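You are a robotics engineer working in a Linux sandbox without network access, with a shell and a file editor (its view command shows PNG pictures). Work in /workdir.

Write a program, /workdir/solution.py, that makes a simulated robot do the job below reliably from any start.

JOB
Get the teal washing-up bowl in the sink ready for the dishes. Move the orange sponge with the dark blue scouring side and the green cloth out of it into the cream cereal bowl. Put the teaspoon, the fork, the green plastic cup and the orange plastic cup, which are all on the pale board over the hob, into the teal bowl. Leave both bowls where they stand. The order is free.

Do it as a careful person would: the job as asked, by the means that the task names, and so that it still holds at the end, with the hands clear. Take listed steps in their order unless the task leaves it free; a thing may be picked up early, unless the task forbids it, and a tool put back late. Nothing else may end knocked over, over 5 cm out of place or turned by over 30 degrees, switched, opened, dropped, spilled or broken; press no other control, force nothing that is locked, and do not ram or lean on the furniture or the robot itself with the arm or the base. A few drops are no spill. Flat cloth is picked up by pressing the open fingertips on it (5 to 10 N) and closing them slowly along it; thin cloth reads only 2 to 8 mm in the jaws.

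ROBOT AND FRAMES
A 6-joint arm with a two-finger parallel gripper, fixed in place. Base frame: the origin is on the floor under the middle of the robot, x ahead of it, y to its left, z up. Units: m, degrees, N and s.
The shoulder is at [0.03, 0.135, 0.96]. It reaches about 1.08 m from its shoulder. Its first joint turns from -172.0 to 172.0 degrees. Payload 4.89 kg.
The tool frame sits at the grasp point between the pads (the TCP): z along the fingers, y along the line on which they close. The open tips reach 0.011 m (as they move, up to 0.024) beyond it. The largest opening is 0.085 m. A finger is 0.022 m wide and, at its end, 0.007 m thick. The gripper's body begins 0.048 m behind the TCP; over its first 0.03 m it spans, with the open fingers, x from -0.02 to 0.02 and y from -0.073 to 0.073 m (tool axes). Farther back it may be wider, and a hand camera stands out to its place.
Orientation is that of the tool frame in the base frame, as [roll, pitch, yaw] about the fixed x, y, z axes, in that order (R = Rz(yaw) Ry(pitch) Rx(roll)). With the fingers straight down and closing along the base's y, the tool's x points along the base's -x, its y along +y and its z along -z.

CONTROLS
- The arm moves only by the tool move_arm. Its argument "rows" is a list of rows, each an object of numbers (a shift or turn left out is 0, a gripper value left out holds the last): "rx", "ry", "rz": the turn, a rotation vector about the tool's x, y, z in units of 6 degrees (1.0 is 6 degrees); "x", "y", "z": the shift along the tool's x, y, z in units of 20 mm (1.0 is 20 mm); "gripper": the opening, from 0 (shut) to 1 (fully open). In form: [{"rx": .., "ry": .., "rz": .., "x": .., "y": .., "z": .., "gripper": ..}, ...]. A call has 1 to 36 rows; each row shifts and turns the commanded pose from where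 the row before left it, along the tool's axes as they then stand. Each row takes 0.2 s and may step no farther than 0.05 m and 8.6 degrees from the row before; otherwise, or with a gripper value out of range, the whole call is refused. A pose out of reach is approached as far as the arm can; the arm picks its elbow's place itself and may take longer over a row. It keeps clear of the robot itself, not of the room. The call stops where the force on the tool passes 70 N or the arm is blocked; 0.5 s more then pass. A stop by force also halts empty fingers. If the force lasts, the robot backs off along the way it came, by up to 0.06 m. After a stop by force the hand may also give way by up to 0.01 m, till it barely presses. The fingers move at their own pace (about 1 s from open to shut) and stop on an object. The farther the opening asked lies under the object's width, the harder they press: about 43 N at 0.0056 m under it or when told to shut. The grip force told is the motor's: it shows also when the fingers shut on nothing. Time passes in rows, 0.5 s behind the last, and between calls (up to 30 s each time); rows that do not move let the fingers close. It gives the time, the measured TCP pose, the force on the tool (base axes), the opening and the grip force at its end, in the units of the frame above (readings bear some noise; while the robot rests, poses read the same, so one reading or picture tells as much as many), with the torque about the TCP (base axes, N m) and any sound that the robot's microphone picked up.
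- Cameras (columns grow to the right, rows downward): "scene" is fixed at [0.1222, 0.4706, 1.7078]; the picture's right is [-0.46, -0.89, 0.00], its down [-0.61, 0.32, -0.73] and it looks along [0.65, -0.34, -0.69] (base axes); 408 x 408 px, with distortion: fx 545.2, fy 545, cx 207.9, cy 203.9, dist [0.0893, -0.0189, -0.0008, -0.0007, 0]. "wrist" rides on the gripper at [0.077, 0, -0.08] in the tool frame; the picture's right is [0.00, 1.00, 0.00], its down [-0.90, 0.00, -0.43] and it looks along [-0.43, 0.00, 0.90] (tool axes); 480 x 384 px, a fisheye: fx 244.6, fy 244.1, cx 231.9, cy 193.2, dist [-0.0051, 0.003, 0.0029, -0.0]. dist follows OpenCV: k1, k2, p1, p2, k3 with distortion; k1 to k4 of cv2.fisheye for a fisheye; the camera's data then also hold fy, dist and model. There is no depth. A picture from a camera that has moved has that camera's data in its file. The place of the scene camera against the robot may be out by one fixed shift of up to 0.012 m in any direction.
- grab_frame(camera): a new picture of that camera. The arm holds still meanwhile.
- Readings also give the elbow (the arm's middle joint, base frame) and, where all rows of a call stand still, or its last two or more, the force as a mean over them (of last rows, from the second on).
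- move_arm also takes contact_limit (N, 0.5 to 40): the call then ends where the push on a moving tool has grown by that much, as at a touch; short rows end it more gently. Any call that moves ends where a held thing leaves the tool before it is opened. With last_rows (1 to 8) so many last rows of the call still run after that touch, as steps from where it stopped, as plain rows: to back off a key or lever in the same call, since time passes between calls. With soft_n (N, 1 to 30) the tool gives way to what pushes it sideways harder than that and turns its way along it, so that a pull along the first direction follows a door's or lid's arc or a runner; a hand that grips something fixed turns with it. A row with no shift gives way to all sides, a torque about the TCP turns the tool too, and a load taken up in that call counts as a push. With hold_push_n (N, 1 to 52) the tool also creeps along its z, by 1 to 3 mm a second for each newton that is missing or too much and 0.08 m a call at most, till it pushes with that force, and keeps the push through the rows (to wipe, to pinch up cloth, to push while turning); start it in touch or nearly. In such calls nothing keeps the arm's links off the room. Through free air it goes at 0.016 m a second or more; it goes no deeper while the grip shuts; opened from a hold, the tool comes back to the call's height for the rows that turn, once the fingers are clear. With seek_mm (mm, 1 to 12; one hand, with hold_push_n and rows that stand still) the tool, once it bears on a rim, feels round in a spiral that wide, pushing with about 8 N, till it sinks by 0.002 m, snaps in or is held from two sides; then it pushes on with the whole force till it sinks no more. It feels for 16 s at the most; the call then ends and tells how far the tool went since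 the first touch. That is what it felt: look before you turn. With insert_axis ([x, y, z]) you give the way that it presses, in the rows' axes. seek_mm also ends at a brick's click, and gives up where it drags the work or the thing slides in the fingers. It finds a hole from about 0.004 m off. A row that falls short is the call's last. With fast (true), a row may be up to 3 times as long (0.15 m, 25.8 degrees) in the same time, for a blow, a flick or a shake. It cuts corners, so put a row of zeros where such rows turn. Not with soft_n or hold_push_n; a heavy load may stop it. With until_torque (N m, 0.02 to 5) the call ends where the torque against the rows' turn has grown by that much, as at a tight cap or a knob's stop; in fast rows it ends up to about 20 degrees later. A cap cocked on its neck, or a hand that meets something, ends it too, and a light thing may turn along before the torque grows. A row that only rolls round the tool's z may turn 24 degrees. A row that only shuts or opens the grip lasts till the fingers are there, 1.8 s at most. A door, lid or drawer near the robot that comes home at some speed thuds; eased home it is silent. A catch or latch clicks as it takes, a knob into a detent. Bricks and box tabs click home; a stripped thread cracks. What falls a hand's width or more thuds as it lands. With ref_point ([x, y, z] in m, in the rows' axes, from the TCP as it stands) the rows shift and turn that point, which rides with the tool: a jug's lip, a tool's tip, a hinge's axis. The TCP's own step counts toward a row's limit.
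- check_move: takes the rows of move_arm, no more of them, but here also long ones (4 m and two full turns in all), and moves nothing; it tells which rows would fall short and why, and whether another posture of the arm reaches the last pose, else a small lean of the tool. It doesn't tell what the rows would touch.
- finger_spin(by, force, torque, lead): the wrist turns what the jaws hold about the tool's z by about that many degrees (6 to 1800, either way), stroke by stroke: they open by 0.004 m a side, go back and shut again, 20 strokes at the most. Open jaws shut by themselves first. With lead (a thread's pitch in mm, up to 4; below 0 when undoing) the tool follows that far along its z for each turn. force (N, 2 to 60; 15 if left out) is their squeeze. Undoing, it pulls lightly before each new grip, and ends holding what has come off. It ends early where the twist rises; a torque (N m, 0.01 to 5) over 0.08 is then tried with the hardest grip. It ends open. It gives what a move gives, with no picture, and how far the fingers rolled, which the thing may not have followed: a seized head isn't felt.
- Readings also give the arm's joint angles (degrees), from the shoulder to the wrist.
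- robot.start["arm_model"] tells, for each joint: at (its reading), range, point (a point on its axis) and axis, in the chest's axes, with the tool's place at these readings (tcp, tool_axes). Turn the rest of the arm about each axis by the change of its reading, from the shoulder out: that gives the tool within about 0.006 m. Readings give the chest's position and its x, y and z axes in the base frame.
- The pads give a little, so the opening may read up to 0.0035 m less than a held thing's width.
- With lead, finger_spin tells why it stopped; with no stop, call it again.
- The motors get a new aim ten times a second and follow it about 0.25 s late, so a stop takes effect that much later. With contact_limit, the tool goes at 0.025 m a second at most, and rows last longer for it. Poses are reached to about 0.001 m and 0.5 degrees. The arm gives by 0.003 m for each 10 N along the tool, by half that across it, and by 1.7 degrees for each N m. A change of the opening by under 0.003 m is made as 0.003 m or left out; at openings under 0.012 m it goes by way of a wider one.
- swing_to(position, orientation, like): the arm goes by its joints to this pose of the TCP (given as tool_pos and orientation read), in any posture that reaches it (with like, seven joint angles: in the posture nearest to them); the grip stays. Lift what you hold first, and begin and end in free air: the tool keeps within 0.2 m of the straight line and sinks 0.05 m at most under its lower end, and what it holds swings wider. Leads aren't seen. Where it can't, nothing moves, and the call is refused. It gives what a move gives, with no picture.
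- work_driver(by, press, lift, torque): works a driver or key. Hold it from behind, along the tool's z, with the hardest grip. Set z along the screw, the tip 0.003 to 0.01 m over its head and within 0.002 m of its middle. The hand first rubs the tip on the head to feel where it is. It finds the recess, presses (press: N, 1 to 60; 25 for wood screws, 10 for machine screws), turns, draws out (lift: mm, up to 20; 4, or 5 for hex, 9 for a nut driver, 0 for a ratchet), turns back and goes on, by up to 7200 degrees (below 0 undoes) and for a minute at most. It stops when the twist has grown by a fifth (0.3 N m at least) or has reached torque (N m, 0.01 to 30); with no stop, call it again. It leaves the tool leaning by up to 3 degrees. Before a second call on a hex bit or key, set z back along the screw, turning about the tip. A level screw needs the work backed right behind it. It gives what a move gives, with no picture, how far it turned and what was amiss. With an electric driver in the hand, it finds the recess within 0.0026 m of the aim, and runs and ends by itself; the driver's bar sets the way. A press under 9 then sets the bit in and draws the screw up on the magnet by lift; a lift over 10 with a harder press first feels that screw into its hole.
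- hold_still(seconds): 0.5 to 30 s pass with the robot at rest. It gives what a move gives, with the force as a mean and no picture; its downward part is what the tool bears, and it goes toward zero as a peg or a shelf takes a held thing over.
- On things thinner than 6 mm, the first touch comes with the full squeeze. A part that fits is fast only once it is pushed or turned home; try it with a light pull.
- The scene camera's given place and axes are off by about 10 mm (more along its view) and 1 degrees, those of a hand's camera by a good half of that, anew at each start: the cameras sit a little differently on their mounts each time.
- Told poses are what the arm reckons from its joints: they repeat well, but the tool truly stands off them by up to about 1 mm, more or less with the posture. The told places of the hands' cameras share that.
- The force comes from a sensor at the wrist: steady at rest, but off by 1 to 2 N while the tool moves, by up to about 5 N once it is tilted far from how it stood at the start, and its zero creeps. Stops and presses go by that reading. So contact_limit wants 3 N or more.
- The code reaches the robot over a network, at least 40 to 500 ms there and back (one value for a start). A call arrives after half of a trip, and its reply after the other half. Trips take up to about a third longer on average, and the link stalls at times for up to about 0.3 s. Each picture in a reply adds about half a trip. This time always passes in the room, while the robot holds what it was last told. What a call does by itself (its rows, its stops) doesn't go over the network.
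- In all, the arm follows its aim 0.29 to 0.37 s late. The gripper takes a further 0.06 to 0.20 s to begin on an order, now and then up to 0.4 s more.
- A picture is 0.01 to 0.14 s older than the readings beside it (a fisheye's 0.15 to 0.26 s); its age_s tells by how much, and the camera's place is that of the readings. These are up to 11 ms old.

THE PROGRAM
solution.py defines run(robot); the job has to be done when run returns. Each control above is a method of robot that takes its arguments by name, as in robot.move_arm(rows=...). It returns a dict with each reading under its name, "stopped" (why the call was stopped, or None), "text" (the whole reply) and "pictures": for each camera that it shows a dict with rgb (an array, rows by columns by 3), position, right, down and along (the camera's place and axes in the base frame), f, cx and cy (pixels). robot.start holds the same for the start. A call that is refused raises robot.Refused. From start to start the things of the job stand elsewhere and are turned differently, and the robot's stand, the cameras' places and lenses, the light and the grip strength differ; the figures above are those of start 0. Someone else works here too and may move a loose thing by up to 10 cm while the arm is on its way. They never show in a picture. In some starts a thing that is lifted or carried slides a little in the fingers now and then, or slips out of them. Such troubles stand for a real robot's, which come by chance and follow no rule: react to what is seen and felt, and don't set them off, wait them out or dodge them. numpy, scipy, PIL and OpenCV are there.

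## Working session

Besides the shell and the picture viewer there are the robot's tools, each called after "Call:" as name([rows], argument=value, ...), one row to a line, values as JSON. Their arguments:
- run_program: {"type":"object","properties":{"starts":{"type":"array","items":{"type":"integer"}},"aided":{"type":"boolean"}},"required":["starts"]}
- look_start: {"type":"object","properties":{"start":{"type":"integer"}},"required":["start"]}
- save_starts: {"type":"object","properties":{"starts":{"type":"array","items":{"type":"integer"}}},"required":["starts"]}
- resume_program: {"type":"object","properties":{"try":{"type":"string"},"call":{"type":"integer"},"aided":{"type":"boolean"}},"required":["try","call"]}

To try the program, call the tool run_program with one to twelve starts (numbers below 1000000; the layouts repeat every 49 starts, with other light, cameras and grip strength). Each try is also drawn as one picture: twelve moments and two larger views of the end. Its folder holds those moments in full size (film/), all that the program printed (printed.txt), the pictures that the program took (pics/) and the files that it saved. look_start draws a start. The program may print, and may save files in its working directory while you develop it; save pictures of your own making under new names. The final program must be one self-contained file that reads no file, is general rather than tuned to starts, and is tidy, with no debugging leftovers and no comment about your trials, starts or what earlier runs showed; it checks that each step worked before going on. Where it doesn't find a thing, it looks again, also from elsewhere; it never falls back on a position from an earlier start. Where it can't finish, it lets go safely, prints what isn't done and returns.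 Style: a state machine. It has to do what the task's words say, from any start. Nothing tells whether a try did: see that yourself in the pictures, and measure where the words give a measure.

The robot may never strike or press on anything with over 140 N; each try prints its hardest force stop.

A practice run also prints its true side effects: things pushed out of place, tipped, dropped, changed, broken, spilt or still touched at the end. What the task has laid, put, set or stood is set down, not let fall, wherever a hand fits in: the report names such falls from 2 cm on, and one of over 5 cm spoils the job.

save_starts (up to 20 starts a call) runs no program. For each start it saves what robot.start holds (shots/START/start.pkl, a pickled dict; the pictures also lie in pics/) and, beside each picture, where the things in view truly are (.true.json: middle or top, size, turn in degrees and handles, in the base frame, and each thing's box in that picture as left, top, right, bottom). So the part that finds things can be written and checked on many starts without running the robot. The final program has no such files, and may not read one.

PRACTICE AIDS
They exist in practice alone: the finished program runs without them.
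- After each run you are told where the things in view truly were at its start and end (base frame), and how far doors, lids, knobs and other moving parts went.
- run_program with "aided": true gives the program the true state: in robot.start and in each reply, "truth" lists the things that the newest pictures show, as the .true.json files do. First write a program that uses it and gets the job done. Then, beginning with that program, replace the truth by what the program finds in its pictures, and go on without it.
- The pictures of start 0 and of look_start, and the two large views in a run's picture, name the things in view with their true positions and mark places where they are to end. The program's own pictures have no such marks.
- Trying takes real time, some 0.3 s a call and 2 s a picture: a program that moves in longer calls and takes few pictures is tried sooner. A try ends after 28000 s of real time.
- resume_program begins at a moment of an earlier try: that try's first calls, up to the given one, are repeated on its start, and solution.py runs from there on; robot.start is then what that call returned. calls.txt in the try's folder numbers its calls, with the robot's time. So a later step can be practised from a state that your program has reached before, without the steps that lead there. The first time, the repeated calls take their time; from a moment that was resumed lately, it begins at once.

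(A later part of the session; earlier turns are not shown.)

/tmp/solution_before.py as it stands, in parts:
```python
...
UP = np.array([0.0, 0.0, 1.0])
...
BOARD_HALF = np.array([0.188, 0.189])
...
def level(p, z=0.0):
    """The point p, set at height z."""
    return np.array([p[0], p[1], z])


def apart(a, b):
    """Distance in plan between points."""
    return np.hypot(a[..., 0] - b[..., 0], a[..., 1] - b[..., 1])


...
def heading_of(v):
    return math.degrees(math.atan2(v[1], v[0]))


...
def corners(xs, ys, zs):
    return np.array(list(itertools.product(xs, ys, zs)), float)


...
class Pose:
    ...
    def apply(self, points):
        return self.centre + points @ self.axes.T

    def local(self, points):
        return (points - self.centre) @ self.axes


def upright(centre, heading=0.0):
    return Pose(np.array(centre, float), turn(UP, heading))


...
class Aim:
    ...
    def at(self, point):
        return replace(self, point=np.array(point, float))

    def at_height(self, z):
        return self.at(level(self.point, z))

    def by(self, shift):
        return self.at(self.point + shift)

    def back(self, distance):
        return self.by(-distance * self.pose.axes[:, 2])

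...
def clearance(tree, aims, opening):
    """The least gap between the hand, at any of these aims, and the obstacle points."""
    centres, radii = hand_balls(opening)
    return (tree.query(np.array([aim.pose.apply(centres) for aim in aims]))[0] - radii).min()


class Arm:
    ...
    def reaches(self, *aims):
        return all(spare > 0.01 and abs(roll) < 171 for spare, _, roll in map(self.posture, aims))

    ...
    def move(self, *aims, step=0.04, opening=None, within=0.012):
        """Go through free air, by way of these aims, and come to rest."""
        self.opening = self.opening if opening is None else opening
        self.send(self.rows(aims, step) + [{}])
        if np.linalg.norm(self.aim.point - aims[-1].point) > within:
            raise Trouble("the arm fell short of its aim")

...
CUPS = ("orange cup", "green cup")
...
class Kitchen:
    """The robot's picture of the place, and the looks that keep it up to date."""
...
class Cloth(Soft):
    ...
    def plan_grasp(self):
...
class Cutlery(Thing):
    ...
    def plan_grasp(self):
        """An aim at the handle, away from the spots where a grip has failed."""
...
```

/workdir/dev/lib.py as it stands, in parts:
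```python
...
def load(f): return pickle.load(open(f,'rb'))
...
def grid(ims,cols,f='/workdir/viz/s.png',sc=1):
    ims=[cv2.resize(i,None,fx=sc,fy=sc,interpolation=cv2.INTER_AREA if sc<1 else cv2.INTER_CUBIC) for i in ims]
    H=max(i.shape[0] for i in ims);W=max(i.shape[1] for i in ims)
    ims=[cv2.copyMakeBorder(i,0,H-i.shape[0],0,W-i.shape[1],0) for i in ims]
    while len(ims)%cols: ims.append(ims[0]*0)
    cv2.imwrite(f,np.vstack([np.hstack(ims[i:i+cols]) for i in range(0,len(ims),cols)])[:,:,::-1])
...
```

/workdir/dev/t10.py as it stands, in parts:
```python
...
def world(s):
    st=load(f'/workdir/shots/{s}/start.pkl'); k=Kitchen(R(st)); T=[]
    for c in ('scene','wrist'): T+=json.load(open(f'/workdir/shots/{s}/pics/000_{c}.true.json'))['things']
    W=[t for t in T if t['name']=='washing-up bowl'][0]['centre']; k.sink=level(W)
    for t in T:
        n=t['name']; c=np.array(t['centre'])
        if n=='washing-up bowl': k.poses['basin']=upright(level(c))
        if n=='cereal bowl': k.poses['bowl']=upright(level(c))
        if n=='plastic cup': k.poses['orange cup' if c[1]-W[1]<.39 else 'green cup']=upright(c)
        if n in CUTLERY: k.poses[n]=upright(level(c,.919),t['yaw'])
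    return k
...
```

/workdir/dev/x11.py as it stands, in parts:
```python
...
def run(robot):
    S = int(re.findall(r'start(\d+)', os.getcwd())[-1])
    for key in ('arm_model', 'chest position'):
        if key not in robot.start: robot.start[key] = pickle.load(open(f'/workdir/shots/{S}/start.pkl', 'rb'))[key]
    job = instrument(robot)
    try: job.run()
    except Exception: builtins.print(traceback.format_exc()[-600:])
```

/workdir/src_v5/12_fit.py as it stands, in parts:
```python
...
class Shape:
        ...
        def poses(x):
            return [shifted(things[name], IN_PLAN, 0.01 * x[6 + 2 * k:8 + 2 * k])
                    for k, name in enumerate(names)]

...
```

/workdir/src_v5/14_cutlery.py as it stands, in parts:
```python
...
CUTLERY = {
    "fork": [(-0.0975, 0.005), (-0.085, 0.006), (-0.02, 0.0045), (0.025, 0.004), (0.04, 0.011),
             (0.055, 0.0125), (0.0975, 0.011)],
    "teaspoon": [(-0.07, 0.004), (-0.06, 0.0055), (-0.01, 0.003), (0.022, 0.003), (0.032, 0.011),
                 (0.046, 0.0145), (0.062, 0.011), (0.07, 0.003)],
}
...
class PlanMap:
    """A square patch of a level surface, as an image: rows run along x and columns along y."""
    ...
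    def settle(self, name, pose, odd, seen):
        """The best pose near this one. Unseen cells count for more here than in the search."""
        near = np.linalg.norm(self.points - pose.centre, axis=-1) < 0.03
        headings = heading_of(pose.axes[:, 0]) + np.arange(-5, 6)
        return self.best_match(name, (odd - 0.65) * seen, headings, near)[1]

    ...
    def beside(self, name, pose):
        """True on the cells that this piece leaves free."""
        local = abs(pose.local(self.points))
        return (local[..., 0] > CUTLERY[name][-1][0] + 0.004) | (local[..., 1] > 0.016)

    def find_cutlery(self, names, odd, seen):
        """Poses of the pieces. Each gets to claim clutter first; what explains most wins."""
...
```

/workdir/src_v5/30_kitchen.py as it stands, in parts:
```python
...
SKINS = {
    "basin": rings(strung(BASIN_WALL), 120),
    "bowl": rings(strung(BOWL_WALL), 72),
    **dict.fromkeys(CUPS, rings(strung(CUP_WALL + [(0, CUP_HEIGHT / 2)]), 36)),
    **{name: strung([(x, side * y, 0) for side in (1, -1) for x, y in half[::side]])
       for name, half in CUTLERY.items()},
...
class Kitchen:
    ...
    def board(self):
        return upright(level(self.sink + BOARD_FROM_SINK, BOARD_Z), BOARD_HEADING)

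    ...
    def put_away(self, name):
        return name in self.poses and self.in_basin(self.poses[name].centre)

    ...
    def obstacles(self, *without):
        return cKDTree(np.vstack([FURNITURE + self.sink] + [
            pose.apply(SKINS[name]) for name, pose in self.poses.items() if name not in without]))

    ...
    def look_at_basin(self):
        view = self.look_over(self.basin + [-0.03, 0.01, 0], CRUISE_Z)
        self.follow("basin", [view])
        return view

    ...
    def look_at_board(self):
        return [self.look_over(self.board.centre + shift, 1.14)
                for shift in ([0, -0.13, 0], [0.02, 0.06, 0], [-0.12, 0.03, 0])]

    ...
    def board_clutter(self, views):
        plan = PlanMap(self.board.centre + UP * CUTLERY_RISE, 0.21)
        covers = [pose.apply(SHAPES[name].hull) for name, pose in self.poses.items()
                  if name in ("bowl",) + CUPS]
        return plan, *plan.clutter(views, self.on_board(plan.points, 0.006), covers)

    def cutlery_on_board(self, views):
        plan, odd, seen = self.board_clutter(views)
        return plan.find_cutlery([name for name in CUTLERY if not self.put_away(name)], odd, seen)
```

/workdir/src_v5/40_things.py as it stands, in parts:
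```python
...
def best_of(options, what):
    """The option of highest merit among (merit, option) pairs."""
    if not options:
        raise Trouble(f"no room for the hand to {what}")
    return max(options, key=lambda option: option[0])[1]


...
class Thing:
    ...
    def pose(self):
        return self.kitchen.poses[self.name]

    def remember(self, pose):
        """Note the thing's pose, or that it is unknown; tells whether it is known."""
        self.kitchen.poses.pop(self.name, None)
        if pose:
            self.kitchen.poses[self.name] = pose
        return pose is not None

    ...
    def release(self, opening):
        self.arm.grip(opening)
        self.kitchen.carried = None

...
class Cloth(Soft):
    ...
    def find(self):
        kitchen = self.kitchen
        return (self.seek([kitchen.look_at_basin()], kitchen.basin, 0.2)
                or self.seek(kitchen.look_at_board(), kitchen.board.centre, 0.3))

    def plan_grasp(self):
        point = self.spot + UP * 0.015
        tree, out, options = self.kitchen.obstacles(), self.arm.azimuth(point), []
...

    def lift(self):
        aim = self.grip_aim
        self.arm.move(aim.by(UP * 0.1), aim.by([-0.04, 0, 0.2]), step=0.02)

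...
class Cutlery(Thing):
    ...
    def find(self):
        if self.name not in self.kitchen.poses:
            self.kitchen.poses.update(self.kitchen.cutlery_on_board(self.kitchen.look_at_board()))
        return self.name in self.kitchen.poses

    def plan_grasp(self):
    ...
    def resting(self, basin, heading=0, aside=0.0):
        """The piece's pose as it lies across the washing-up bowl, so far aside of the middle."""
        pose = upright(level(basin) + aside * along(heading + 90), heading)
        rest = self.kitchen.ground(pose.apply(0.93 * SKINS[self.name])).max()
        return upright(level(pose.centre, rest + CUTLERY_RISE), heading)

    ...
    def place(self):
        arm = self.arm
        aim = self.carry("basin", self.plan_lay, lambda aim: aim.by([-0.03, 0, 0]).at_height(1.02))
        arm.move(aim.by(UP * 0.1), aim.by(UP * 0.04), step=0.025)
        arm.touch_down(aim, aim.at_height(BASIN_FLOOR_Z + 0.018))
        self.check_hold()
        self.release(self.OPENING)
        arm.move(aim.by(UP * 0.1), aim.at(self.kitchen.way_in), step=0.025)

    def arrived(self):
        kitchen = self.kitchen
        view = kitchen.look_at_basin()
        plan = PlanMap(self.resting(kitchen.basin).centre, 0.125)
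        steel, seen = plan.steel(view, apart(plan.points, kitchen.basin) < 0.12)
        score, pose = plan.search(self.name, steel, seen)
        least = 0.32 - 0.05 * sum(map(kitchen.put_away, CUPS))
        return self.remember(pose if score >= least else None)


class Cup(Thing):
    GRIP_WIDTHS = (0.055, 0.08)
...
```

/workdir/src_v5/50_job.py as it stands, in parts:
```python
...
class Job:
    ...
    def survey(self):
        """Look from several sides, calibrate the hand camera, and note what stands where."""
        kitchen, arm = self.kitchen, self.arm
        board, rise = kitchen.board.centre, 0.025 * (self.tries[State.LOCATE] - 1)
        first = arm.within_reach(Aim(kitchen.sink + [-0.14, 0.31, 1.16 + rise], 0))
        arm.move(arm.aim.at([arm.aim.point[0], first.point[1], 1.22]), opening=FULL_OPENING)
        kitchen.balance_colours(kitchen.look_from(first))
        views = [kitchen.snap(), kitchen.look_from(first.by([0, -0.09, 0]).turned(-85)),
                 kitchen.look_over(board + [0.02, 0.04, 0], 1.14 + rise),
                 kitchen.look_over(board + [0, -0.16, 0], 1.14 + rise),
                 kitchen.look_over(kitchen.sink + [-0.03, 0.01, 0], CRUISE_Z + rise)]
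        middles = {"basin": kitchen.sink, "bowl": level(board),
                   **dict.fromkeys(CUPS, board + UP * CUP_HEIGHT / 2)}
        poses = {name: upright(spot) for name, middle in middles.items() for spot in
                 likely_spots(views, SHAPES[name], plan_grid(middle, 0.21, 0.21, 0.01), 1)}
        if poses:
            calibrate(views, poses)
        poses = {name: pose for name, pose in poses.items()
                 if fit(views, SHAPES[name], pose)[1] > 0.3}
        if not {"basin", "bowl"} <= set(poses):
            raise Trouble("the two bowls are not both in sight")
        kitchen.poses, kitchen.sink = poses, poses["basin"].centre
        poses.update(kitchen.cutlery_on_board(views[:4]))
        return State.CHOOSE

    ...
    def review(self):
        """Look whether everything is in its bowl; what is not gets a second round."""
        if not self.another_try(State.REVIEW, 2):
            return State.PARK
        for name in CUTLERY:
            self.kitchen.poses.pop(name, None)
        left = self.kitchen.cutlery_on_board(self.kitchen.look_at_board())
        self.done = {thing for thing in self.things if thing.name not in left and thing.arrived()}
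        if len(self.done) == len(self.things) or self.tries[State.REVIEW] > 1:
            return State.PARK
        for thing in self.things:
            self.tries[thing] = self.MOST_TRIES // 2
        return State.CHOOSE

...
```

View /workdir/viz/f2479.png

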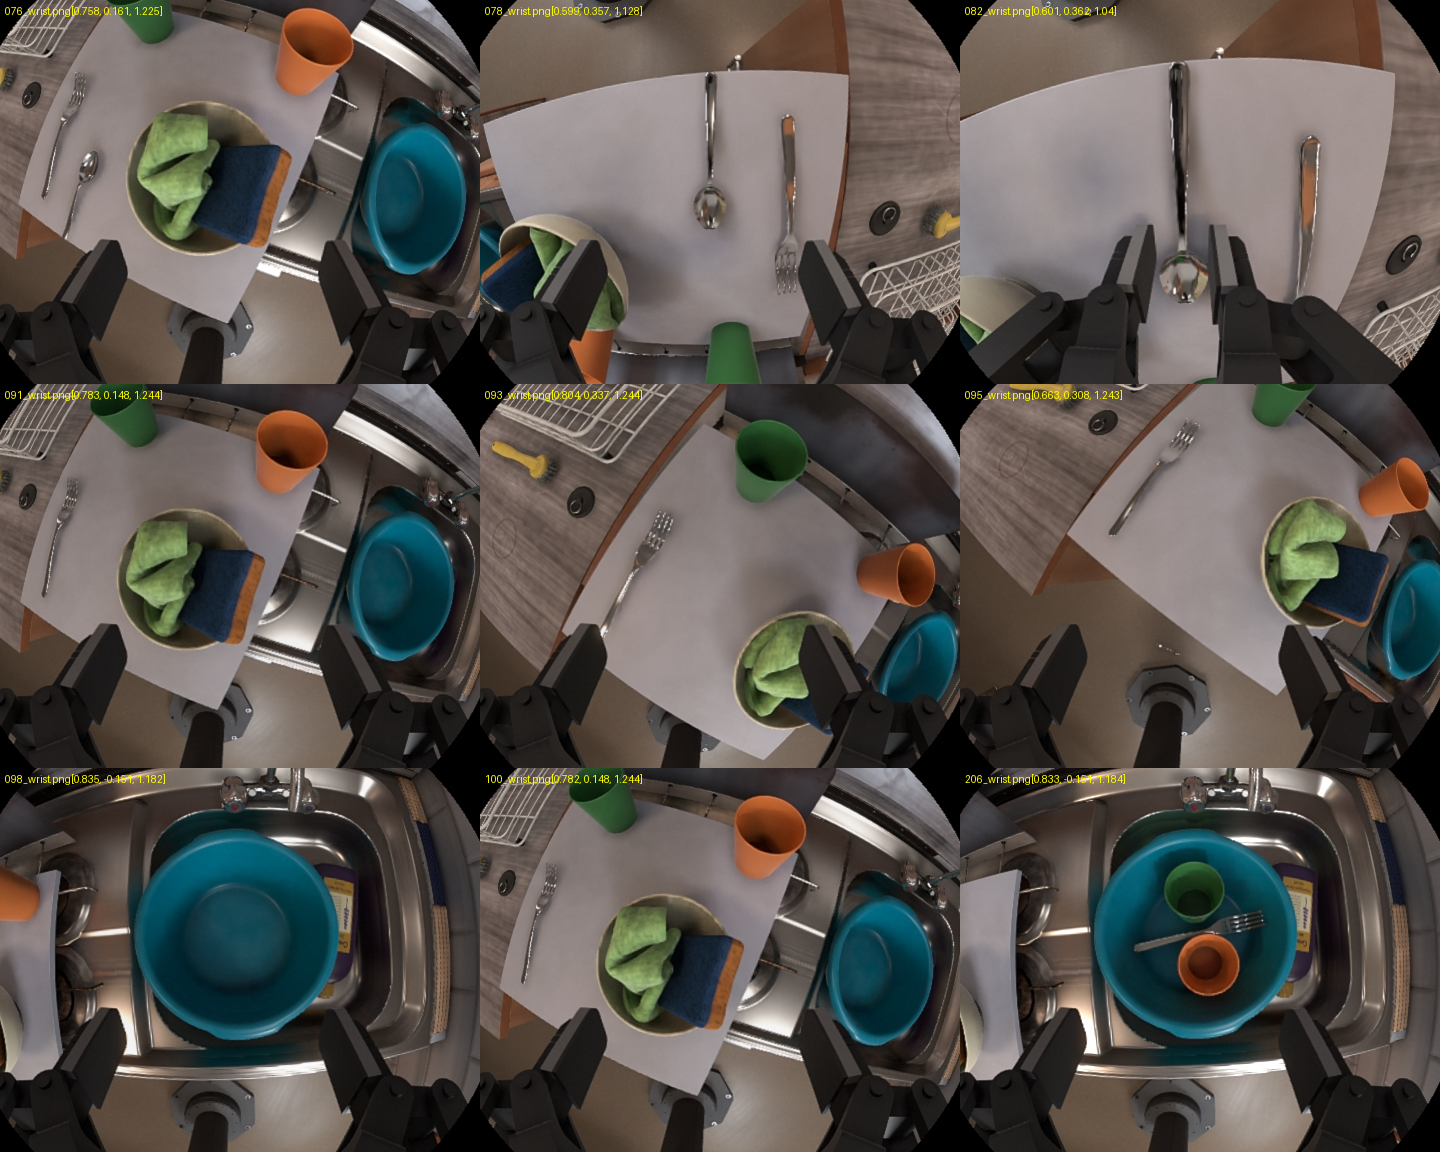

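```bash
cd /workdir && cat src/10_view.py && ls runs | tr '\n' ' ' && cat runs/045_start2479/pics/206_wrist.json
```

```text
# ------------------------------------------------------------------------------ vision

# Hue range (degrees), least saturation and least brightness of each colour, after white balance.
# Cream reaches into green, since the cloth tints the bowl that it lies in.
COLOURS = {
    "teal": (170, 201, 0.45, 0.05),
    "blue": (201, 250, 0.30, 0.05),
    "lime": (75, 113, 0.22, 0.1),
    "green": (108, 155, 0.25, 0.05),
    "orange": (8, 36, 0.48, 0.05),
    "cream": (39, 113, 0.09, 0.05),
}


class Camera:
    """What is learnt about one camera: how it sits on its mount, and its colour cast."""

    def __init__(self):
        self.mount = np.zeros(6)
        self.gain = np.ones(3)


class View:
    """One picture, with its geometry and its colour masks."""

    def __init__(self, picture, camera, tool=None, opening=FULL_OPENING, held=()):
        self.picture, self.camera = picture, camera
        self.tool, self.opening, self.held = tool, opening, held
        u, _, vt = np.linalg.svd(np.array([picture["right"], picture["down"], picture["along"]]))
        self.axes = (u @ vt).T
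        self.focal = np.array([picture["f"], picture.get("fy", picture["f"])])
        self.middle = np.array([picture["cx"], picture["cy"]])
        self.dist = list(picture.get("dist", [])) + [0.0] * 5
        self.fisheye = picture.get("model") == "fisheye"
        self.masks = {}

    def pose(self, mount=None):
        mount = self.camera.mount if mount is None else mount
        return Pose(self.picture["position"] + self.axes @ mount[:3],
                    self.axes @ Rotation.from_rotvec(mount[3:]).as_matrix())

    def project(self, points, mount=None):
        c, k = self.pose(mount).local(points), self.dist
        r = np.hypot(c[..., 0], c[..., 1]) + 1e-12
        if self.fisheye:
            t = np.arctan2(r, c[..., 2])
            scale = t * (1 + k[0] * t**2 + k[1] * t**4 + k[2] * t**6 + k[3] * t**8)
        else:
            t = np.minimum(r / np.maximum(c[..., 2], 1e-6), 1.2)
            scale = t * (1 + k[0] * t**2 + k[1] * t**4 + k[4] * t**6)
        return self.middle + self.focal * c[..., :2] * (scale / r)[..., None]

    @staticmethod
    def sample(image, pixels):
        flat = pixels.reshape(-1, pixels.shape[-2], 2).astype(np.float32)
        values = cv2.remap(image, flat[..., 0], flat[..., 1], cv2.INTER_LINEAR)
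        return values.reshape(pixels.shape[:-1] + image.shape[2:])

    def silhouette(self, points):
        image = np.zeros(self.picture["rgb"].shape[:2], np.uint8)
        cv2.fillConvexPoly(image, cv2.convexHull(self.project(points).round().astype(np.int32)), 1)
        return image

    @cached_property
    def clear(self):
        """1 where the room shows; 0 on the hand, on what it holds and outside the lens."""
        rows, columns = np.indices(self.picture["rgb"].shape[:2])
        hidden = np.hypot(columns - self.middle[0], rows - self.middle[1]) > 1.02 * self.focal[0]
        hidden = hidden.astype(np.uint8)
        if self.held:
            hidden |= self.coloured(self.held).astype(np.uint8)
        if self.tool is not None:
            for part in hand_parts(self.opening):
                hidden |= self.silhouette(self.tool.apply(part))
        return 1 - cv2.dilate(hidden, np.ones((9, 9))).astype(np.float32)

    @cached_property
    def rgb(self):
        raw = self.picture["rgb"].astype(np.float32) / 255
        return cv2.GaussianBlur(raw, (0, 0), 0.7) * self.camera.gain.astype(np.float32)

    def coloured(self, colours):
        """1 where the picture has one of these colours; glare pales them and shifts their hue."""
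        hue, saturation, value = cv2.split(cv2.cvtColor(self.rgb, cv2.COLOR_RGB2HSV))
        glare = self.picture["rgb"].max(2) >= 248
        hit = glare & (saturation < 0.2) & ("cream" in colours)
        for low, high, palest, darkest in (COLOURS[c] for c in colours):
            hit |= ((hue >= low) & (hue < high + 12 * glare) & (value > darkest)
                    & (saturation > palest * (1 - 0.3 * glare)))
        hit = cv2.medianBlur(hit.astype(np.float32), 3)
        if len(colours) > 1:
            hit = cv2.morphologyEx(hit, cv2.MORPH_CLOSE, np.ones((7, 7)))
        return ndimage.binary_fill_holes(hit).astype(np.float32)

    def mask(self, colours):
        if colours not in self.masks:
            self.masks[colours] = self.coloured(colours) * self.clear
        return self.masks[colours]


def tip_reach(opening):
    """How far the fingertips stand beyond the TCP."""
    return 0.024 - 0.013 * (opening / FULL_OPENING) ** 2


def hand_parts(opening):
    """The gripper as convex point sets in the tool frame."""
    half, tip = opening / 2, tip_reach(opening)
    parts = [corners((-0.03, 0.03), (-0.036, 0.036), (-0.066, -0.1))]
    for side in (np.array([1, 1, 1]), np.array([1, -1, 1])):
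        pad = corners((-0.011, 0.011), (half, half + 0.008), (tip, tip - 0.04))
        joint = corners((-0.018, 0.018), (half - 0.004, half + 0.026), (tip - 0.042, tip - 0.055))
        root = corners((-0.02, 0.02), (0.0, half / 2 + 0.055), (-0.085,))
        parts += [pad * side, np.vstack([joint, root]) * side]
    return parts


002_start1 005_start4 006_start4 007_start4 008_start4 009_start4 010_start4 011_start4 012_start4 013_start4 014_start0 014_start11 014_start13 014_start14 014_start20 014_start22 014_start31 014_start40 014_start44 014_start48 014_start6 014_start9 015_start0 016_start0 017_start1 017_start10 017_start12 017_start2 017_start3 017_start5 017_start7 017_start8 018_start0 018_start3 019_start104 019_start50 019_start59 019_start63 019_start66 019_start71 019_start81 019_start89 020_start0 020_start1 020_start2 020_start3 021_start4 021_start5 021_start6 021_start7 022_start10 022_start11 022_start8 022_start9 023_start12 023_start13 023_start14 023_start15 024_start16 024_start17 024_start18 024_start19 025_start21 025_start23 025_start24 025_start25 025_start26 025_start32 025_start63 025_start89 026_start27 026_start28 026_start29 026_start30 027_start12 027_start25 027_start27 027_start30 028_start199 028_start202 028_start206 028_start210 028_start218 028_start228 028_start236 028_start243 029_start210 030_start14 030_start199 030_start210 030_start3 031_start27 031_start28 031_start29 031_start30 032_start27 032_start28 032_start29 032_start30 033_start27 033_start28 033_start29 033_start30 034_start27 034_start28 034_start29 034_start6 035_start297 035_start300 035_start301 035_start302 035_start303 035_start304 035_start305 035_start306 035_start308 035_start316 035_start326 035_start334 036_start1013 036_start1015 036_start1016 036_start1017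 036_start1018 036_start1021 036_start1022 036_start1023 036_start1025 036_start1026 036_start1027 036_start1028 037_start12 037_start7 037_start8 037_start9 038_start42 038_start7 038_start8 038_start9 039_start42 039_start7 039_start8 039_start9 040_start9 041_start42 042_start12 042_start7 042_start8 042_start9 043_start12 044_start2450 044_start2451 044_start2452 044_start2454 044_start2455 044_start2463 044_start2465 044_start2466 044_start2467 044_start2468 044_start2469 044_start2470 045_start2473 045_start2474 045_start2475 045_start2476 045_start2477 045_start2478 045_start2479 045_start2480 045_start2481 045_start2484 {"position": [0.8325, -0.1515, 1.1839], "right": [-0.0501, -0.9987, -0.005], "down": [-0.9987, 0.0501, 0.0066], "along": [-0.0063, 0.0053, -1.0], "f": 244.6, "cx": 231.9, "cy": 193.2, "fy": 244.1, "dist": [-0.0051, 0.003, 0.0029, -0.0], "model": "fisheye", "age_s": 0.22}
```

```bash
cd /workdir && grep -l "left the tool" runs/*/printed.txt runs/*/log.txt 2>/dev/null | tr '\n' ' '; echo; for f in runs/*/log.txt; do grep -n -B0 "move_arm.*left the tool" $f | cut -c1-170 | sed "s|^|$(dirname $f | xargs basename) $(grep -B30 'move_arm.*left the tool' $f | grep '# grip' | tail -1 | cut -c1-50) |"; done | tail -40
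```

```text
runs/010_start4/printed.txt runs/011_start4/printed.txt runs/012_start4/printed.txt runs/016_start0/printed.txt runs/017_start1/printed.txt runs/017_start10/printed.txt runs/017_start12/printed.txt runs/017_start2/printed.txt runs/017_start3/printed.txt runs/017_start5/printed.txt runs/017_start8/printed.txt runs/033_start27/printed.txt runs/035_start326/printed.txt runs/036_start1013/printed.txt runs/038_start7/printed.txt runs/038_start8/printed.txt runs/043_start12/printed.txt runs/044_start2454/printed.txt runs/044_start2469/printed.txt runs/045_start2473/printed.txt runs/045_start2479/printed.txt runs/045_start2480/printed.txt runs/016_start0/log.txt runs/017_start1/log.txt runs/017_start10/log.txt runs/017_start12/log.txt runs/017_start2/log.txt runs/017_start3/log.txt runs/017_start5/log.txt runs/017_start8/log.txt runs/033_start27/log.txt runs/033_start30/log.txt runs/035_start326/log.txt runs/036_start1013/log.txt runs/038_start7/log.txt runs/038_start8/log.txt runs/039_start42/log.txt runs/039_start7/log.txt runs/039_start8/log.txt runs/039_start9/log.txt runs/040_start9/log.txt runs/042_start12/log.txt runs/042_start8/log.txt runs/043_start12/log.txt 
033_start27  227:173 move_arm 7 {} t 377.0 [0.8445, -0.175, 0.8618] F [-0.9, -0.1, -0.8] w 0.0076 0.1 stopped in row 4: the held thing left the tool; the commanded pose is  
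033_start27  --
033_start27  250:190 move_arm 7 {} t 411.0 [0.8627, -0.1661, 0.8635] F [-0.3, 0.1, -0.1] w 0.008 0.1 stopped in row 5: the held thing left the tool; the commanded pose is  
033_start30  106:87 move_arm 7 {} t 177.9 [0.836, -0.1034, 0.8613] F [0.2, -0.4, -0.5] w 0.0084 0.0 stopped in row 3: the held thing left the tool; the commanded pose is  
035_start326  22:20 move_arm 12 {'hold_push_n': 7} t 35.7 [0.8174, -0.1931, 0.8066] F [-1.3, -0.6, 3.1] w 0.0345 0.2 stopped in row 5: the held thing left the tool; the commanded pose 
036_start1013 # grip fork [0.6832 0.3696 0.938 ] 24 0 159 pose ( 94:85 move_arm 8 {} t 201.8 [0.6829, 0.3694, 1.0176] F [-0.3, 0.0, 0.6] w 0.0 24.3 stopped in row 8: the held thing left the tool; the commanded pose is  
038_start7 # grip teaspoon [0.7584 0.3443 0.9376] 175 0 -109  75:68 move_arm 8 {} t 156.5 [0.7583, 0.3443, 1.0178] F [0.1, 0.3, -0.3] w 0.0 28.2 stopped in row 8: the held thing left the tool; the commanded pose is  
038_start8 # grip fork [0.7387 0.4289 0.9382] -12 0 78 pose ( 93:84 move_arm 36 {} t 183.8 [0.6668, 0.3745, 1.1249] F [-0.2, 0.5, -0.6] w 0.0 21.6 stopped in row 6: the held thing left the tool; the commanded pose is  
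038_start8 # grip fork [0.7387 0.4289 0.9382] -12 0 78 pose ( --
038_start8 # grip fork [0.7387 0.4289 0.9382] -12 0 78 pose ( 112:100 move_arm 8 {} t 217.6 [0.7386, 0.4288, 1.0187] F [-0.5, 0.2, -1.0] w 0.0 22.4 stopped in row 8: the held thing left the tool; the commanded pose is  
039_start42 # grip fork [0.8363 0.2409 0.9394] -18 8 -107 pose 139:113 move_arm 8 {} t 232.9 [0.8397, 0.2538, 0.9691] F [0.1, -0.1, -0.5] w 0.0 19.3 stopped in row 4: the held thing left the tool; the commanded pose is  
039_start42 # grip fork [0.8363 0.2409 0.9394] -18 8 -107 pose --
039_start42 # grip fork [0.8363 0.2409 0.9394] -18 8 -107 pose 158:129 move_arm 8 {} t 265.1 [0.8382, 0.2492, 0.9665] F [-0.5, -0.1, -0.1] w 0.0 19.3 stopped in row 3: the held thing left the tool; the commanded pose is  
039_start42 # grip fork [0.8363 0.2409 0.9394] -18 8 -107 pose --
039_start42 # grip fork [0.8363 0.2409 0.9394] -18 8 -107 pose 177:145 move_arm 8 {} t 297.6 [0.8367, 0.2476, 0.9692] F [-0.6, -0.3, 0.1] w 0.0 17.4 stopped in row 4: the held thing left the tool; the commanded pose is  
039_start42 # grip fork [0.8363 0.2409 0.9394] -18 8 -107 pose --
039_start42 # grip fork [0.8363 0.2409 0.9394] -18 8 -107 pose 216:178 move_arm 11 {} t 380.2 [0.8381, 0.2464, 0.979] F [-0.2, 0.1, -0.5] w 0.0 19.7 stopped in row 3: the held thing left the tool; the commanded pose is  
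039_start7 # grip fork [0.7753 0.2792 0.9399] -5 15 -151 pose 102:83 move_arm 8 {} t 172.1 [0.7364, 0.3774, 1.0159] F [-0.3, 0.2, 0.2] w 0.0 30.5 stopped in row 7: the held thing left the tool; the commanded pose is  
039_start7 # grip fork [0.7753 0.2792 0.9399] -5 15 -151 pose --
039_start7 # grip fork [0.7753 0.2792 0.9399] -5 15 -151 pose 196:158 move_arm 34 {} t 329.4 [0.8161, -0.1616, 1.1236] F [-0.3, 0.7, 1.3] w 0.0 30.8 stopped in row 29: the held thing left the tool; the commanded pose is ['heard: thu
039_start8 # grip teaspoon [0.5932 0.3356 0.9381] -9 0 81 pos 125:102 move_arm 7 {} t 214.7 [0.5927, 0.3356, 1.0178] F [-0.3, 0.0, -1.3] w 0.0 19.6 stopped in row 7: the held thing left the tool; the commanded pose is  
039_start9 # grip fork [0.6714 0.3974 0.9382] -17 0 -62 pose  50:41 move_arm 11 {} t 82.3 [0.791, 0.3505, 0.98] F [0.2, 0.2, -0.3] w 0.0 24.4 stopped in row 3: the held thing left the tool; the commanded pose is  
039_start9 # grip fork [0.6714 0.3974 0.9382] -17 0 -62 pose  --
039_start9 # grip fork [0.6714 0.3974 0.9382] -17 0 -62 pose  70:57 move_arm 11 {} t 117.2 [0.7937, 0.3524, 0.9763] F [0.0, 0.5, -0.4] w 0.0 24.7 stopped in row 3: the held thing left the tool; the commanded pose is  
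039_start9 # grip fork [0.6714 0.3974 0.9382] -17 0 -62 pose  --
039_start9 # grip fork [0.6714 0.3974 0.9382] -17 0 -62 pose  90:73 move_arm 11 {} t 152.2 [0.7937, 0.3527, 0.9797] F [0.0, -0.1, -0.4] w 0.0 24.5 stopped in row 3: the held thing left the tool; the commanded pose is  
039_start9 # grip fork [0.6714 0.3974 0.9382] -17 0 -62 pose  --
039_start9 # grip fork [0.6714 0.3974 0.9382] -17 0 -62 pose  110:89 move_arm 11 {} t 187.0 [0.7937, 0.3531, 0.976] F [0.1, 0.2, -0.2] w 0.0 24.2 stopped in row 3: the held thing left the tool; the commanded pose is  
039_start9 # grip fork [0.6714 0.3974 0.9382] -17 0 -62 pose  --
039_start9 # grip fork [0.6714 0.3974 0.9382] -17 0 -62 pose  130:105 move_arm 11 {} t 221.8 [0.7948, 0.3538, 0.98] F [-0.1, -0.1, -0.5] w 0.0 24.9 stopped in row 3: the held thing left the tool; the commanded pose is  
039_start9 # grip fork [0.6714 0.3974 0.9382] -17 0 -62 pose  --
039_start9 # grip fork [0.6714 0.3974 0.9382] -17 0 -62 pose  218:175 move_arm 8 {} t 371.1 [0.6744, 0.3957, 0.9949] F [0.0, -0.2, -0.3] w 0.0 22.0 stopped in row 6: the held thing left the tool; the commanded pose is  
039_start9 # grip fork [0.6714 0.3974 0.9382] -17 0 -62 pose  --
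039_start9 # grip fork [0.6714 0.3974 0.9382] -17 0 -62 pose  237:191 move_arm 8 {} t 404.7 [0.6712, 0.3975, 1.0175] F [0.5, 0.1, -0.3] w 0.0 24.1 stopped in row 8: the held thing left the tool; the commanded pose is  
040_start9  47:47 move_arm 3 {} t 122.1 [0.784, 0.3409, 0.9573] F [0.0, 0.0, -0.3] w 0.0 24.3 stopped in row 3: the held thing left the tool; the commanded pose is  
042_start12 # grip teaspoon [0.681  0.4194 0.9357] -15 0 -105  111:94 move_arm 8 {} t 233.6 [0.6804, 0.419, 1.0151] F [-0.3, -0.6, 0.4] w 0.0 23.3 stopped in row 8: the held thing left the tool; the commanded pose is  
042_start8 # grip fork [0.7298 0.3315 0.9367] 21 0 111 pose ( 140:115 move_arm 8 {} t 238.3 [0.6624, 0.3995, 1.0164] F [-0.3, -0.1, -0.7] w 0.0 22.1 stopped in row 8: the held thing left the tool; the commanded pose is  
042_start8 # grip fork [0.7298 0.3315 0.9367] 21 0 111 pose ( --
042_start8 # grip fork [0.7298 0.3315 0.9367] 21 0 111 pose ( 255:207 move_arm 7 {} t 415.0 [0.7296, 0.3318, 1.0161] F [-0.6, 0.3, -1.2] w 0.0 21.7 stopped in row 7: the held thing left the tool; the commanded pose is  
043_start12 # grip teaspoon [0.7018 0.4562 0.9359] 130 0 40 po 74:68 move_arm 8 {} t 298.8 [0.7017, 0.4566, 1.0159] F [-0.2, 1.2, 0.6] w 0.0 22.3 stopped in row 8: the held thing left the tool; the commanded pose is  
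```

```bash
cd /workdir && python - <<'E'
import json,glob,numpy as np
for r in ['044_start2454','044_start2469','045_start2473','045_start2480','036_start1013','038_start7','038_start8','043_start12']:
    print(r,[l.strip()[:30] for l in open(f'runs/{r}/printed.txt') if 'left the' in l])
    for f in sorted(glob.glob(f'runs/{r}/pics/*_wrist.json')):
        j=json.load(open(f)); p=np.array(j['position']); R=np.array([j['right'],j['down'],j['along']])
        if p[2]<1.065 and p[1]>0.15:
            x=-0.9*R[1]-0.43*R[2]; z=-0.43*R[1]+0.9*R[2]
            t=p-0.077*x+0.08*z
            print('   ',f.split('/')[-1][:3],(t+0.04*z).round(3), round(np.degrees(np.arctan2(x[1],x[0]))))
E
grep -n "# grip\|left the tool\|picture.*\(spoon\|fork\)" runs/038_start8/log.txt | cut -c1-200 | sed -n 1,30p; ls dev/x*; cat dev/lib2.py
```

```text
044_start2454 ['LIFT: stopped in row 7: the he']
    087 [0.704 0.349 0.92 ] 159
    108 [0.7  0.42 0.92] 180
    128 [0.673 0.42  0.92 ] -2
044_start2469 ['PLACE: stopped in row 5: the h']
    080 [0.753 0.387 0.92 ] 136
    099 [0.822 0.271 0.92 ] 110
    119 [0.58  0.438 0.92 ] 81
045_start2473 ['LIFT: stopped in row 7: the he']
    082 [0.721 0.281 0.921] 30
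    101 [0.743 0.294 0.92 ] -151
    122 [0.7   0.372 0.921] 180
045_start2480 ['LIFT: stopped in row 6: the he']
    082 [0.653 0.383 0.92 ] -13
    103 [0.809 0.42  0.92 ] -116
    122 [0.799 0.411 0.92 ] 66
036_start1013 ['LIFT: stopped in row 8: the he']
    082 [0.7  0.28 0.92] 180
    103 [0.684 0.369 0.92 ] -156
    123 [0.641 0.347 0.92 ] -1
038_start7 ['LIFT: stopped in row 8: the he']
    083 [0.76  0.345 0.92 ] -5
    105 [0.792 0.344 0.92 ] -9
    127 [0.754 0.422 0.921] 179
038_start8 ['PLACE: stopped in row 6: the h', 'LIFT: stopped in row 8: the he']
    079 [0.723 0.328 0.921] -167
    100 [0.662 0.397 0.92 ] 6
    120 [0.739 0.429 0.92 ] 168
    138 [0.753 0.42  0.921] 163
043_start12 ['LIFT: stopped in row 8: the he']
    141 [0.701 0.456 0.92 ] -50
    161 [0.738 0.419 0.92 ] -12
    176 [0.733 0.466 0.92 ] -152
    192 [0.749 0.476 0.92 ] -150
    209 [0.765 0.491 0.92 ] -147
    225 [0.732 0.466 0.92 ] -152
    235 [0.742 0.335 0.92 ] -12
    310 [0.746 0.48  0.92 ] -147
    326 [0.718 0.464 0.921] 38
    339 [0.773 0.506 0.92 ] 37
2:1 picture 1 wrist | sponge [0.845, -0.229, 0.819]   | bowl [0.67, 0.189, 0.946] -16.0 0 | cloth [0.824, -0.138, 0.792]   | spoon [0.717, 0.326, 0.919] 14.0 0 | basin [0.816, -0.161, 0.824] -87.0 0 |
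24:# grip cloth [ 0.8152 -0.1439  0.8059] -171 8 -11 pose None
53:# grip sponge [ 0.8384 -0.2189  0.8593] 23 8 20 pose (array([ 0.8379, -0.2167,  0.8213]), 23)
72:# grip teaspoon [0.7225 0.3293 0.9384] 13 0 148 pose (array([0.7182, 0.3273, 0.919 ]), 13)
75:68 picture 19 wrist | spoon [0.787, -0.158, 1.0] -83.0 13
81:74 picture 20 wrist | spoon [0.816, -0.16, 0.781] -83.0 13
91:# grip fork [0.6619 0.397  0.9383] -174 0 -50 pose (array([0.6672, 0.3978, 0.919 ]), -174)
93:84 move_arm 36 {} t 183.8 [0.6668, 0.3745, 1.1249] F [-0.2, 0.5, -0.6] w 0.0 21.6 stopped in row 6: the held thing left the tool; the commanded pose is  
94:# PLACE: stopped in row 6: the held thing left the tool; the commanded pose is now the measured one
98:87 picture 23 wrist | fork [0.744, 0.427, 0.923] 167.0 0 | cup [0.869, 0.424, 0.962] -66.0 0
111:# grip fork [0.7387 0.4289 0.9382] -12 0 78 pose (array([0.7437, 0.4278, 0.919 ]), 168)
112:100 move_arm 8 {} t 217.6 [0.7386, 0.4288, 1.0187] F [-0.5, 0.2, -1.0] w 0.0 22.4 stopped in row 8: the held thing left the tool; the commanded pose is  
113:# LIFT: stopped in row 8: the held thing left the tool; the commanded pose is now the measured one
117:103 picture 28 wrist | fork [0.759, 0.418, 0.923] 162.0 0
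130:# grip fork [0.7542 0.4204 0.9382] -17 0 73 pose (array([0.7587, 0.4188, 0.919 ]), 163)
133:118 picture 33 wrist | fork [0.784, -0.161, 1.007] 100.0 0
139:124 picture 34 wrist | fork [0.815, -0.162, 0.816] 100.0 7
149:# grip green cup [0.8696 0.4249 0.9901] -144 25 36 pose (array([0.8697, 0.4243, 0.962 ]), 0)
170:# grip orange cup [0.8524 0.1452 0.9906] -162 25 19 pose (array([0.8531, 0.1452, 0.962 ]), 0)
dev/x1.py
dev/x10.py
dev/x11.py
dev/x2.py
dev/x3.py
dev/x4.py
dev/x5.py
dev/x6.py
dev/x7.py
dev/x8.py
dev/x9.py
exec(open('/workdir/dev/lib.py').read())
def mk(f):
    d=load(f); c=Camera(); c.mount=d['mount']; c.gain=d['gain']; return View(d,c,Pose(d['tp'],d['tR']),d['width'],d.get('held') or ()),d
def kit(d):
    k=Kitchen.__new__(Kitchen); k.sink=d['sink']; k.poses={n:Pose(*p) for n,p in d['poses'].items()}; k.carried=None; return k
def g3(a): return (np.clip(a,0,1)[::-1,::-1,None]*np.ones(3)*255).astype(np.uint8)
def boardmap(k,views):
    plan = PlanMap(k.board.centre + UP * CUTLERY_RISE, 0.21)
    covers = [pose.apply(SHAPES[name].hull) for name, pose in k.poses.items() if name in ("bowl",) + CUPS]
    odd, seen = plan.clutter(views, k.on_board(plan.points, 0.006), covers)
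    im=g3(odd*seen); im[seen[::-1,::-1]==0]=(60,0,60)
    return plan,odd,seen,im
def basinmap(k,v,z):
    plan = PlanMap(level(k.basin, z), 0.125)
    steel, seen = plan.steel(v, apart(plan.points, k.basin) < 0.12)
    im=g3(steel*seen); im[seen[::-1,::-1]==0]=(60,0,60)
    return plan,steel,seen,im
```

```bash
cd /workdir && python - <<'E'
import re
def sub(path, a, b):
    s=open(path).read(); assert s.count(a)==1,(path,a,s.count(a)); open(path,'w').write(s.replace(a,b))
sub('src/14_cutlery.py',"near = np.linalg.norm(self.points - pose.centre, axis=-1) < 0.03","near = apart(self.points, pose.centre) < 0.03")
sub('src/30_kitchen.py','''    def cutlery_on_board(self, views):
        plan, odd, seen = self.board_clutter(views)
        return plan.find_cutlery([name for name in CUTLERY if not self.put_away(name)], odd, seen)
''','''    def find_cutlery(self, views, names):
        """Note where these pieces lie on the board; gives the names of those that do."""
        plan, odd, seen = self.board_clutter(views)
        found = plan.find_cutlery(names, odd, seen)
        self.poses.update(found)
        return set(found)
''')
sub('src/50_job.py',"        poses.update(kitchen.cutlery_on_board(views[:4]))\n","        kitchen.find_cutlery(views[:4], CUTLERY)\n")
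sub('src/50_job.py','''        for name in CUTLERY:
            self.kitchen.poses.pop(name, None)
        left = self.kitchen.cutlery_on_board(self.kitchen.look_at_board())
''','''        left = self.kitchen.find_cutlery(self.kitchen.look_at_board(), CUTLERY)
''')
sub('src/40_things.py','''        if self.name not in self.kitchen.poses:
            self.kitchen.poses.update(self.kitchen.cutlery_on_board(self.kitchen.look_at_board()))
        return self.name in self.kitchen.poses
''','''        kitchen = self.kitchen
        if self.name not in kitchen.poses:
            wanted = [name for name in CUTLERY if not kitchen.put_away(name)]
            kitchen.find_cutlery(kitchen.look_at_board(), wanted)
        return self.name in kitchen.poses
''')
sub('src/40_things.py','''    def lift(self):
        self.arm.move(self.grip_aim.by(UP * 0.02), self.grip_aim.back(0.08), step=0.015)
''','''    def plan_lift(self):
        """An aim low over the board that has the piece well in from its edges, if there is room."""
        kitchen, skin = self.kitchen, self.grip_pose.apply(SKINS[self.name])
        tree = kitchen.obstacles()
        footprints, options = cKDTree(tree.data[:, :2]), [(-1, self.grip_aim.back(0.08))]
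        for shift in corners(*[np.linspace(-0.1, 0.1, 11)] * 2, (0.06,)):
            steps = np.linspace(UP * 0.02, shift, 6)
            path = [self.grip_aim.by(step) for step in steps]
            gap = min(clearance(tree, path, self.OPENING), tree.query(skin + steps[1:, None])[0].min())
            if gap > 0.012 and self.arm.reaches(path[-1], path[-1].at_height(self.CARRY_Z)):
                inset = (BOARD_HALF - abs(kitchen.board.local(skin + shift)[:, :2])).min()
                room = footprints.query((skin + shift)[:, :2])[0].min()
                merit = min(inset, 0.1) + 2 * min(room, 0.03) - 0.1 * np.linalg.norm(shift[:2])
                options.append((merit, path[-1]))
        return best_of(options, f"lift the {self.name}")

    def lift(self):
        self.arm.move(self.grip_aim.by(UP * 0.02), self.plan_lift(), step=0.015)
''')
sub('src/40_things.py','''        self.release(self.OPENING)
        arm.move(aim.by(UP * 0.1), aim.at(self.kitchen.way_in), step=0.025)

    def arrived(self):
        kitchen = self.kitchen
        view = kitchen.look_at_basin()
        plan = PlanMap(self.resting(kitchen.basin).centre, 0.125)
        steel, seen = plan.steel(view, apart(plan.points, kitchen.basin) < 0.12)
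''','''        self.release(self.OPENING)
        self.remember(self.resting(self.kitchen.basin))
        arm.move(aim.by(UP * 0.1), aim.at(self.kitchen.way_in), step=0.025)

    def arrived(self):
        """Pieces laid by the hand lie on each other; a lost piece must show apart from them."""
        kitchen = self.kitchen
        view = kitchen.look_at_basin()
        plan = PlanMap(self.resting(kitchen.basin).centre, 0.125)
        steel, seen = plan.steel(view, apart(plan.points, kitchen.basin) < 0.12)
        if not kitchen.put_away(self.name):
            for name in filter(kitchen.put_away, CUTLERY):
                seen = seen * plan.beside(name, plan.settle(name, kitchen.poses[name], steel, seen))
''')
E
dev/build.sh final; cat dev/lib.py; ls shots | wc -l; ls shots/0 2>/dev/null; cat shots/$(ls shots | head -1)/pics/*scene.true.json | head -c 1500; grep -n "def plan_grid" -A8 src/12_fit.py; grep -n SPONGE_HALF src/1*.py | head -3
```

```text
1587 solution.py
import glob,pickle,json,sys,time
exec(''.join(open(f).read() for f in sorted(glob.glob('/workdir/src/*.py'))))
def load(f): return pickle.load(open(f,'rb'))
def mkview(d,cam): return View(d,cam,Pose(d['tp'],d['tR']),d['width'])
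def grid(ims,cols,f='/workdir/viz/s.png',sc=1):
    ims=[cv2.resize(i,None,fx=sc,fy=sc,interpolation=cv2.INTER_AREA if sc<1 else cv2.INTER_CUBIC) for i in ims]
    H=max(i.shape[0] for i in ims);W=max(i.shape[1] for i in ims)
    ims=[cv2.copyMakeBorder(i,0,H-i.shape[0],0,W-i.shape[1],0) for i in ims]
    while len(ims)%cols: ims.append(ims[0]*0)
    cv2.imwrite(f,np.vstack([np.hstack(ims[i:i+cols]) for i in range(0,len(ims),cols)])[:,:,::-1])
PAL=dict(teal=(0,200,200),blue=(0,0,255),green=(0,160,0),lime=(130,255,0),orange=(255,120,0),cream=(255,255,120))
def classes(v):
    im=(v.picture['rgb']*.35).astype(np.uint8)
    for c,p in PAL.items(): im[v.mask((c,))>0]=p
    im[v.clear==0]=v.picture['rgb'][v.clear==0]//2+np.array([70,0,70],np.uint8)
    return im
SURVEYS=[0,6,9,11,13,14,20,22,31,40,44,48]
def survey(s):
    st=load(f'/workdir/runs/014_start{s}/start.pkl'); ds=[load(f) for f in sorted(glob.glob(f'/workdir/runs/014_start{s}/f*.pkl'))]
    T={}
    for d in ds:
        for t in d['truth']:
            n=t['name']
            if n=='plastic cup': n='orange' if t['centre'][1]-[x for x in st['truth'] if x['name']=='washing-up bowl'][0]['centre'][1]<.39 else 'green'
            T[n]=t
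    return st,ds,T
def balance(v,W):
    P=level(W+BOARD_FROM_SINK,BOARD_Z)+corners(np.linspace(-.15,.1,12),np.linspace(-.05,.15,12),[0])
    c=v.sample(v.rgb,v.project(P)); return 1/np.median(c/c.mean(1,keepdims=True),0)
def draw(im,v,shape,pose,col=(255,255,0),sc=1):
    for q in v.project(pose.apply(outline(v,shape,pose)[0])): cv2.circle(im,tuple(((q+.5)*sc).astype(int)),1,col,-1)
49
pics
start.pkl
{"time_s": 0.0, "things": [{"name": "scouring sponge", "centre": [0.845, -0.229, 0.819], "corners": [[0.891, -0.234, 0.855], [0.872, -0.194, 0.783], [0.8, -0.223, 0.781], [0.818, -0.266, 0.854]], "top_z": 0.863, "box": [309, 171, 350, 212]}, {"name": "cereal bowl", "centre": [0.736, 0.152, 0.946], "size": [0.15, 0.148, 0.068], "yaw": 0.0, "tilt": 0, "foot_top_z": [0.912, 0.98], "box": [164, 200, 247, 268]}, {"name": "microfibre cloth", "centre": [0.824, -0.138, 0.792], "corners": [[0.904, -0.193, 0.812], [0.874, -0.09, 0.802], [0.74, -0.108, 0.805], [0.747, -0.216, 0.793]], "top_z": 0.842, "own_corners": [[0.768, -0.074, 0.842], [0.739, -0.21, 0.805], [0.875, -0.146, 0.812], [0.897, -0.11, 0.824]], "lies_open": 0.41, "box": [270, 186, 328, 231]}, {"name": "teaspoon", "centre": [0.682, 0.306, 0.919], "size": [0.14, 0.029, 0.014], "yaw": -158.0, "tilt": 0, "foot_top_z": [0.912, 0.926], "handles": [[0.7, 0.313, 0.919]], "box": [111, 281, 171, 326]}, {"name": "washing-up bowl", "centre": [0.816, -0.161, 0.824], "size": [0.262, 0.274, 0.108], "yaw": -87.0, "tilt": 0, "foot_top_z": [0.77, 0.878], "box": [256, 156, 353, 253]}, {"name": "fork", "centre": [0.762, 0.408, 0.923], "size": [0.195, 0.025, 0.022], "yaw": -175.0, "tilt": 0, "foot_top_z": [0.912, 0.934], "handles": [[0.789, 0.41, 0.919]], "box": [45, 255, 95, 330]}, {"name": "plastic cup", "centre": [0.869, 0.163, 0.962], "size":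 [0.074, 0.072, 0.1], "yaw": 78.0, "tilt": 0, "foot_top_z": [0.912, 1.012], "box": [151, 162, 189,31:def plan_grid(middle, half_x, half_y, step):
32-    return middle + corners(np.arange(-half_x, half_x + 1e-6, step),
33-                            np.arange(-half_y, half_y + 1e-6, step), (0.0,))
34-
35-
36-def likely_spots(views, shape, spots, count=3):
37-    """The few spots, well apart, at which the upright shape covers most of its colour."""
38-    score = np.zeros(len(spots))
39-    for view in views:
src/12_fit.py:14:SPONGE_HALF = np.array([0.04, 0.041, 0.011])
src/12_fit.py:23:    "sponge": Shape(("orange", "blue"), corners(*[(-h, h) for h in SPONGE_HALF]),
src/12_fit.py:24:                    0.9 * SPONGE_HALF * corners(*[np.linspace(-1, 1, n) for n in (6, 6, 2)])),
```

```bash
cd /workdir && cat > dev/u1.py <<'E'
exec(open('/workdir/dev/lib.py').read())
class R: pass
rows=[];ims=[]
for s in sorted(map(int,__import__('os').listdir('/workdir/shots'))):
    r=R(); r.start=load(f'/workdir/shots/{s}/start.pkl'); k=Kitchen(r)
    T={}
    for f in glob.glob(f'/workdir/shots/{s}/pics/*.true.json'):
        for t in json.load(open(f))['things']: T[(t['name'],tuple(t['centre']))]=t
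    cups=sorted([t for t in T.values() if t['name']=='plastic cup'],key=lambda t:t['centre'][1]); T={t['name']:t for t in T.values()}
    if not all(n in T for n in ('fork','teaspoon','cereal bowl','washing-up bowl')) or len(cups)<2: print('skip',s); continue
    k.sink=level(T['washing-up bowl']['centre']); k.poses={'basin':upright(k.sink),'bowl':upright(level(T['cereal bowl']['centre']))}
    for n,t in zip(CUPS,cups): k.poses[n]=upright(t['centre'])
    for n in CUTLERY:
        c=np.array(T[n]['centre']); h=heading_of(c-np.array(T[n]['handles'][0])); k.poses[n]=upright(level(c,.919),h)
    im=np.full((230,230,3),255,np.uint8)
    px=lambda P:[tuple(int(v) for v in (115-500*q[1],115-500*q[0])) for q in k.board.local(np.atleast_2d(P))]
    cv2.polylines(im,[np.array(px(k.board.apply(np.array([[.188,.189,0],[.188,-.189,0],[-.188,-.189,0],[-.188,.189,0]]))))],True,(0,0,0))
    for n in k.poses:
        if n!='basin':
            for q in px(k.poses[n].apply(SKINS[n])): cv2.circle(im,q,0,(150,150,150))
    for n,col in (('teaspoon',(255,0,0)),('fork',(0,0,255))):
        th=Cutlery(n,k); th.grip_aim=th.plan_grasp(); th.grip_aim=th.grip_aim.back(0.017); th.grip_pose=k.poses.pop(n)
        t0=time.time(); a=th.plan_lift(); dt=time.time()-t0
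        skin=th.grip_pose.apply(SKINS[n]); sh=a.point-th.grip_aim.point
        ins=lambda sk:(BOARD_HALF-abs(k.board.local(sk)[:,:2])).min()
        fr=lambda sk:(k.board.local(sk)[:,0]+.188).min()
        rows.append((ins(skin),ins(skin+sh),fr(skin),fr(skin+sh),np.linalg.norm(sh[:2]),sh[2],dt))
        for q in px(skin+sh): cv2.circle(im,q,0,col)
    cv2.putText(im,str(s),(2,12),0,.4,(0,0,0)); ims.append(im)
rows=np.array(rows); np.set_printoptions(precision=3,suppress=True)
print('inset before, after, front before, after, shift, rise, time'); print(np.percentile(rows,[0,10,25,50,75,100],axis=0)); print((rows[:,5]>0.065).sum(),len(rows))
grid(ims[:30],6)
E
python dev/u1.py
```

```text
inset before, after, front before, after, shift, rise, time
[[-0.023  0.004 -0.019  0.009  0.     0.06   0.117]
 [-0.011  0.032 -0.001  0.041  0.026  0.06   0.127]
 [ 0.004  0.062  0.017  0.065  0.041  0.06   0.149]
 [ 0.023  0.083  0.039  0.089  0.063  0.06   0.201]
 [ 0.059  0.101  0.084  0.108  0.089  0.06   0.272]
 [ 0.11   0.115  0.248  0.247  0.128  0.06   0.473]]
0 98
```

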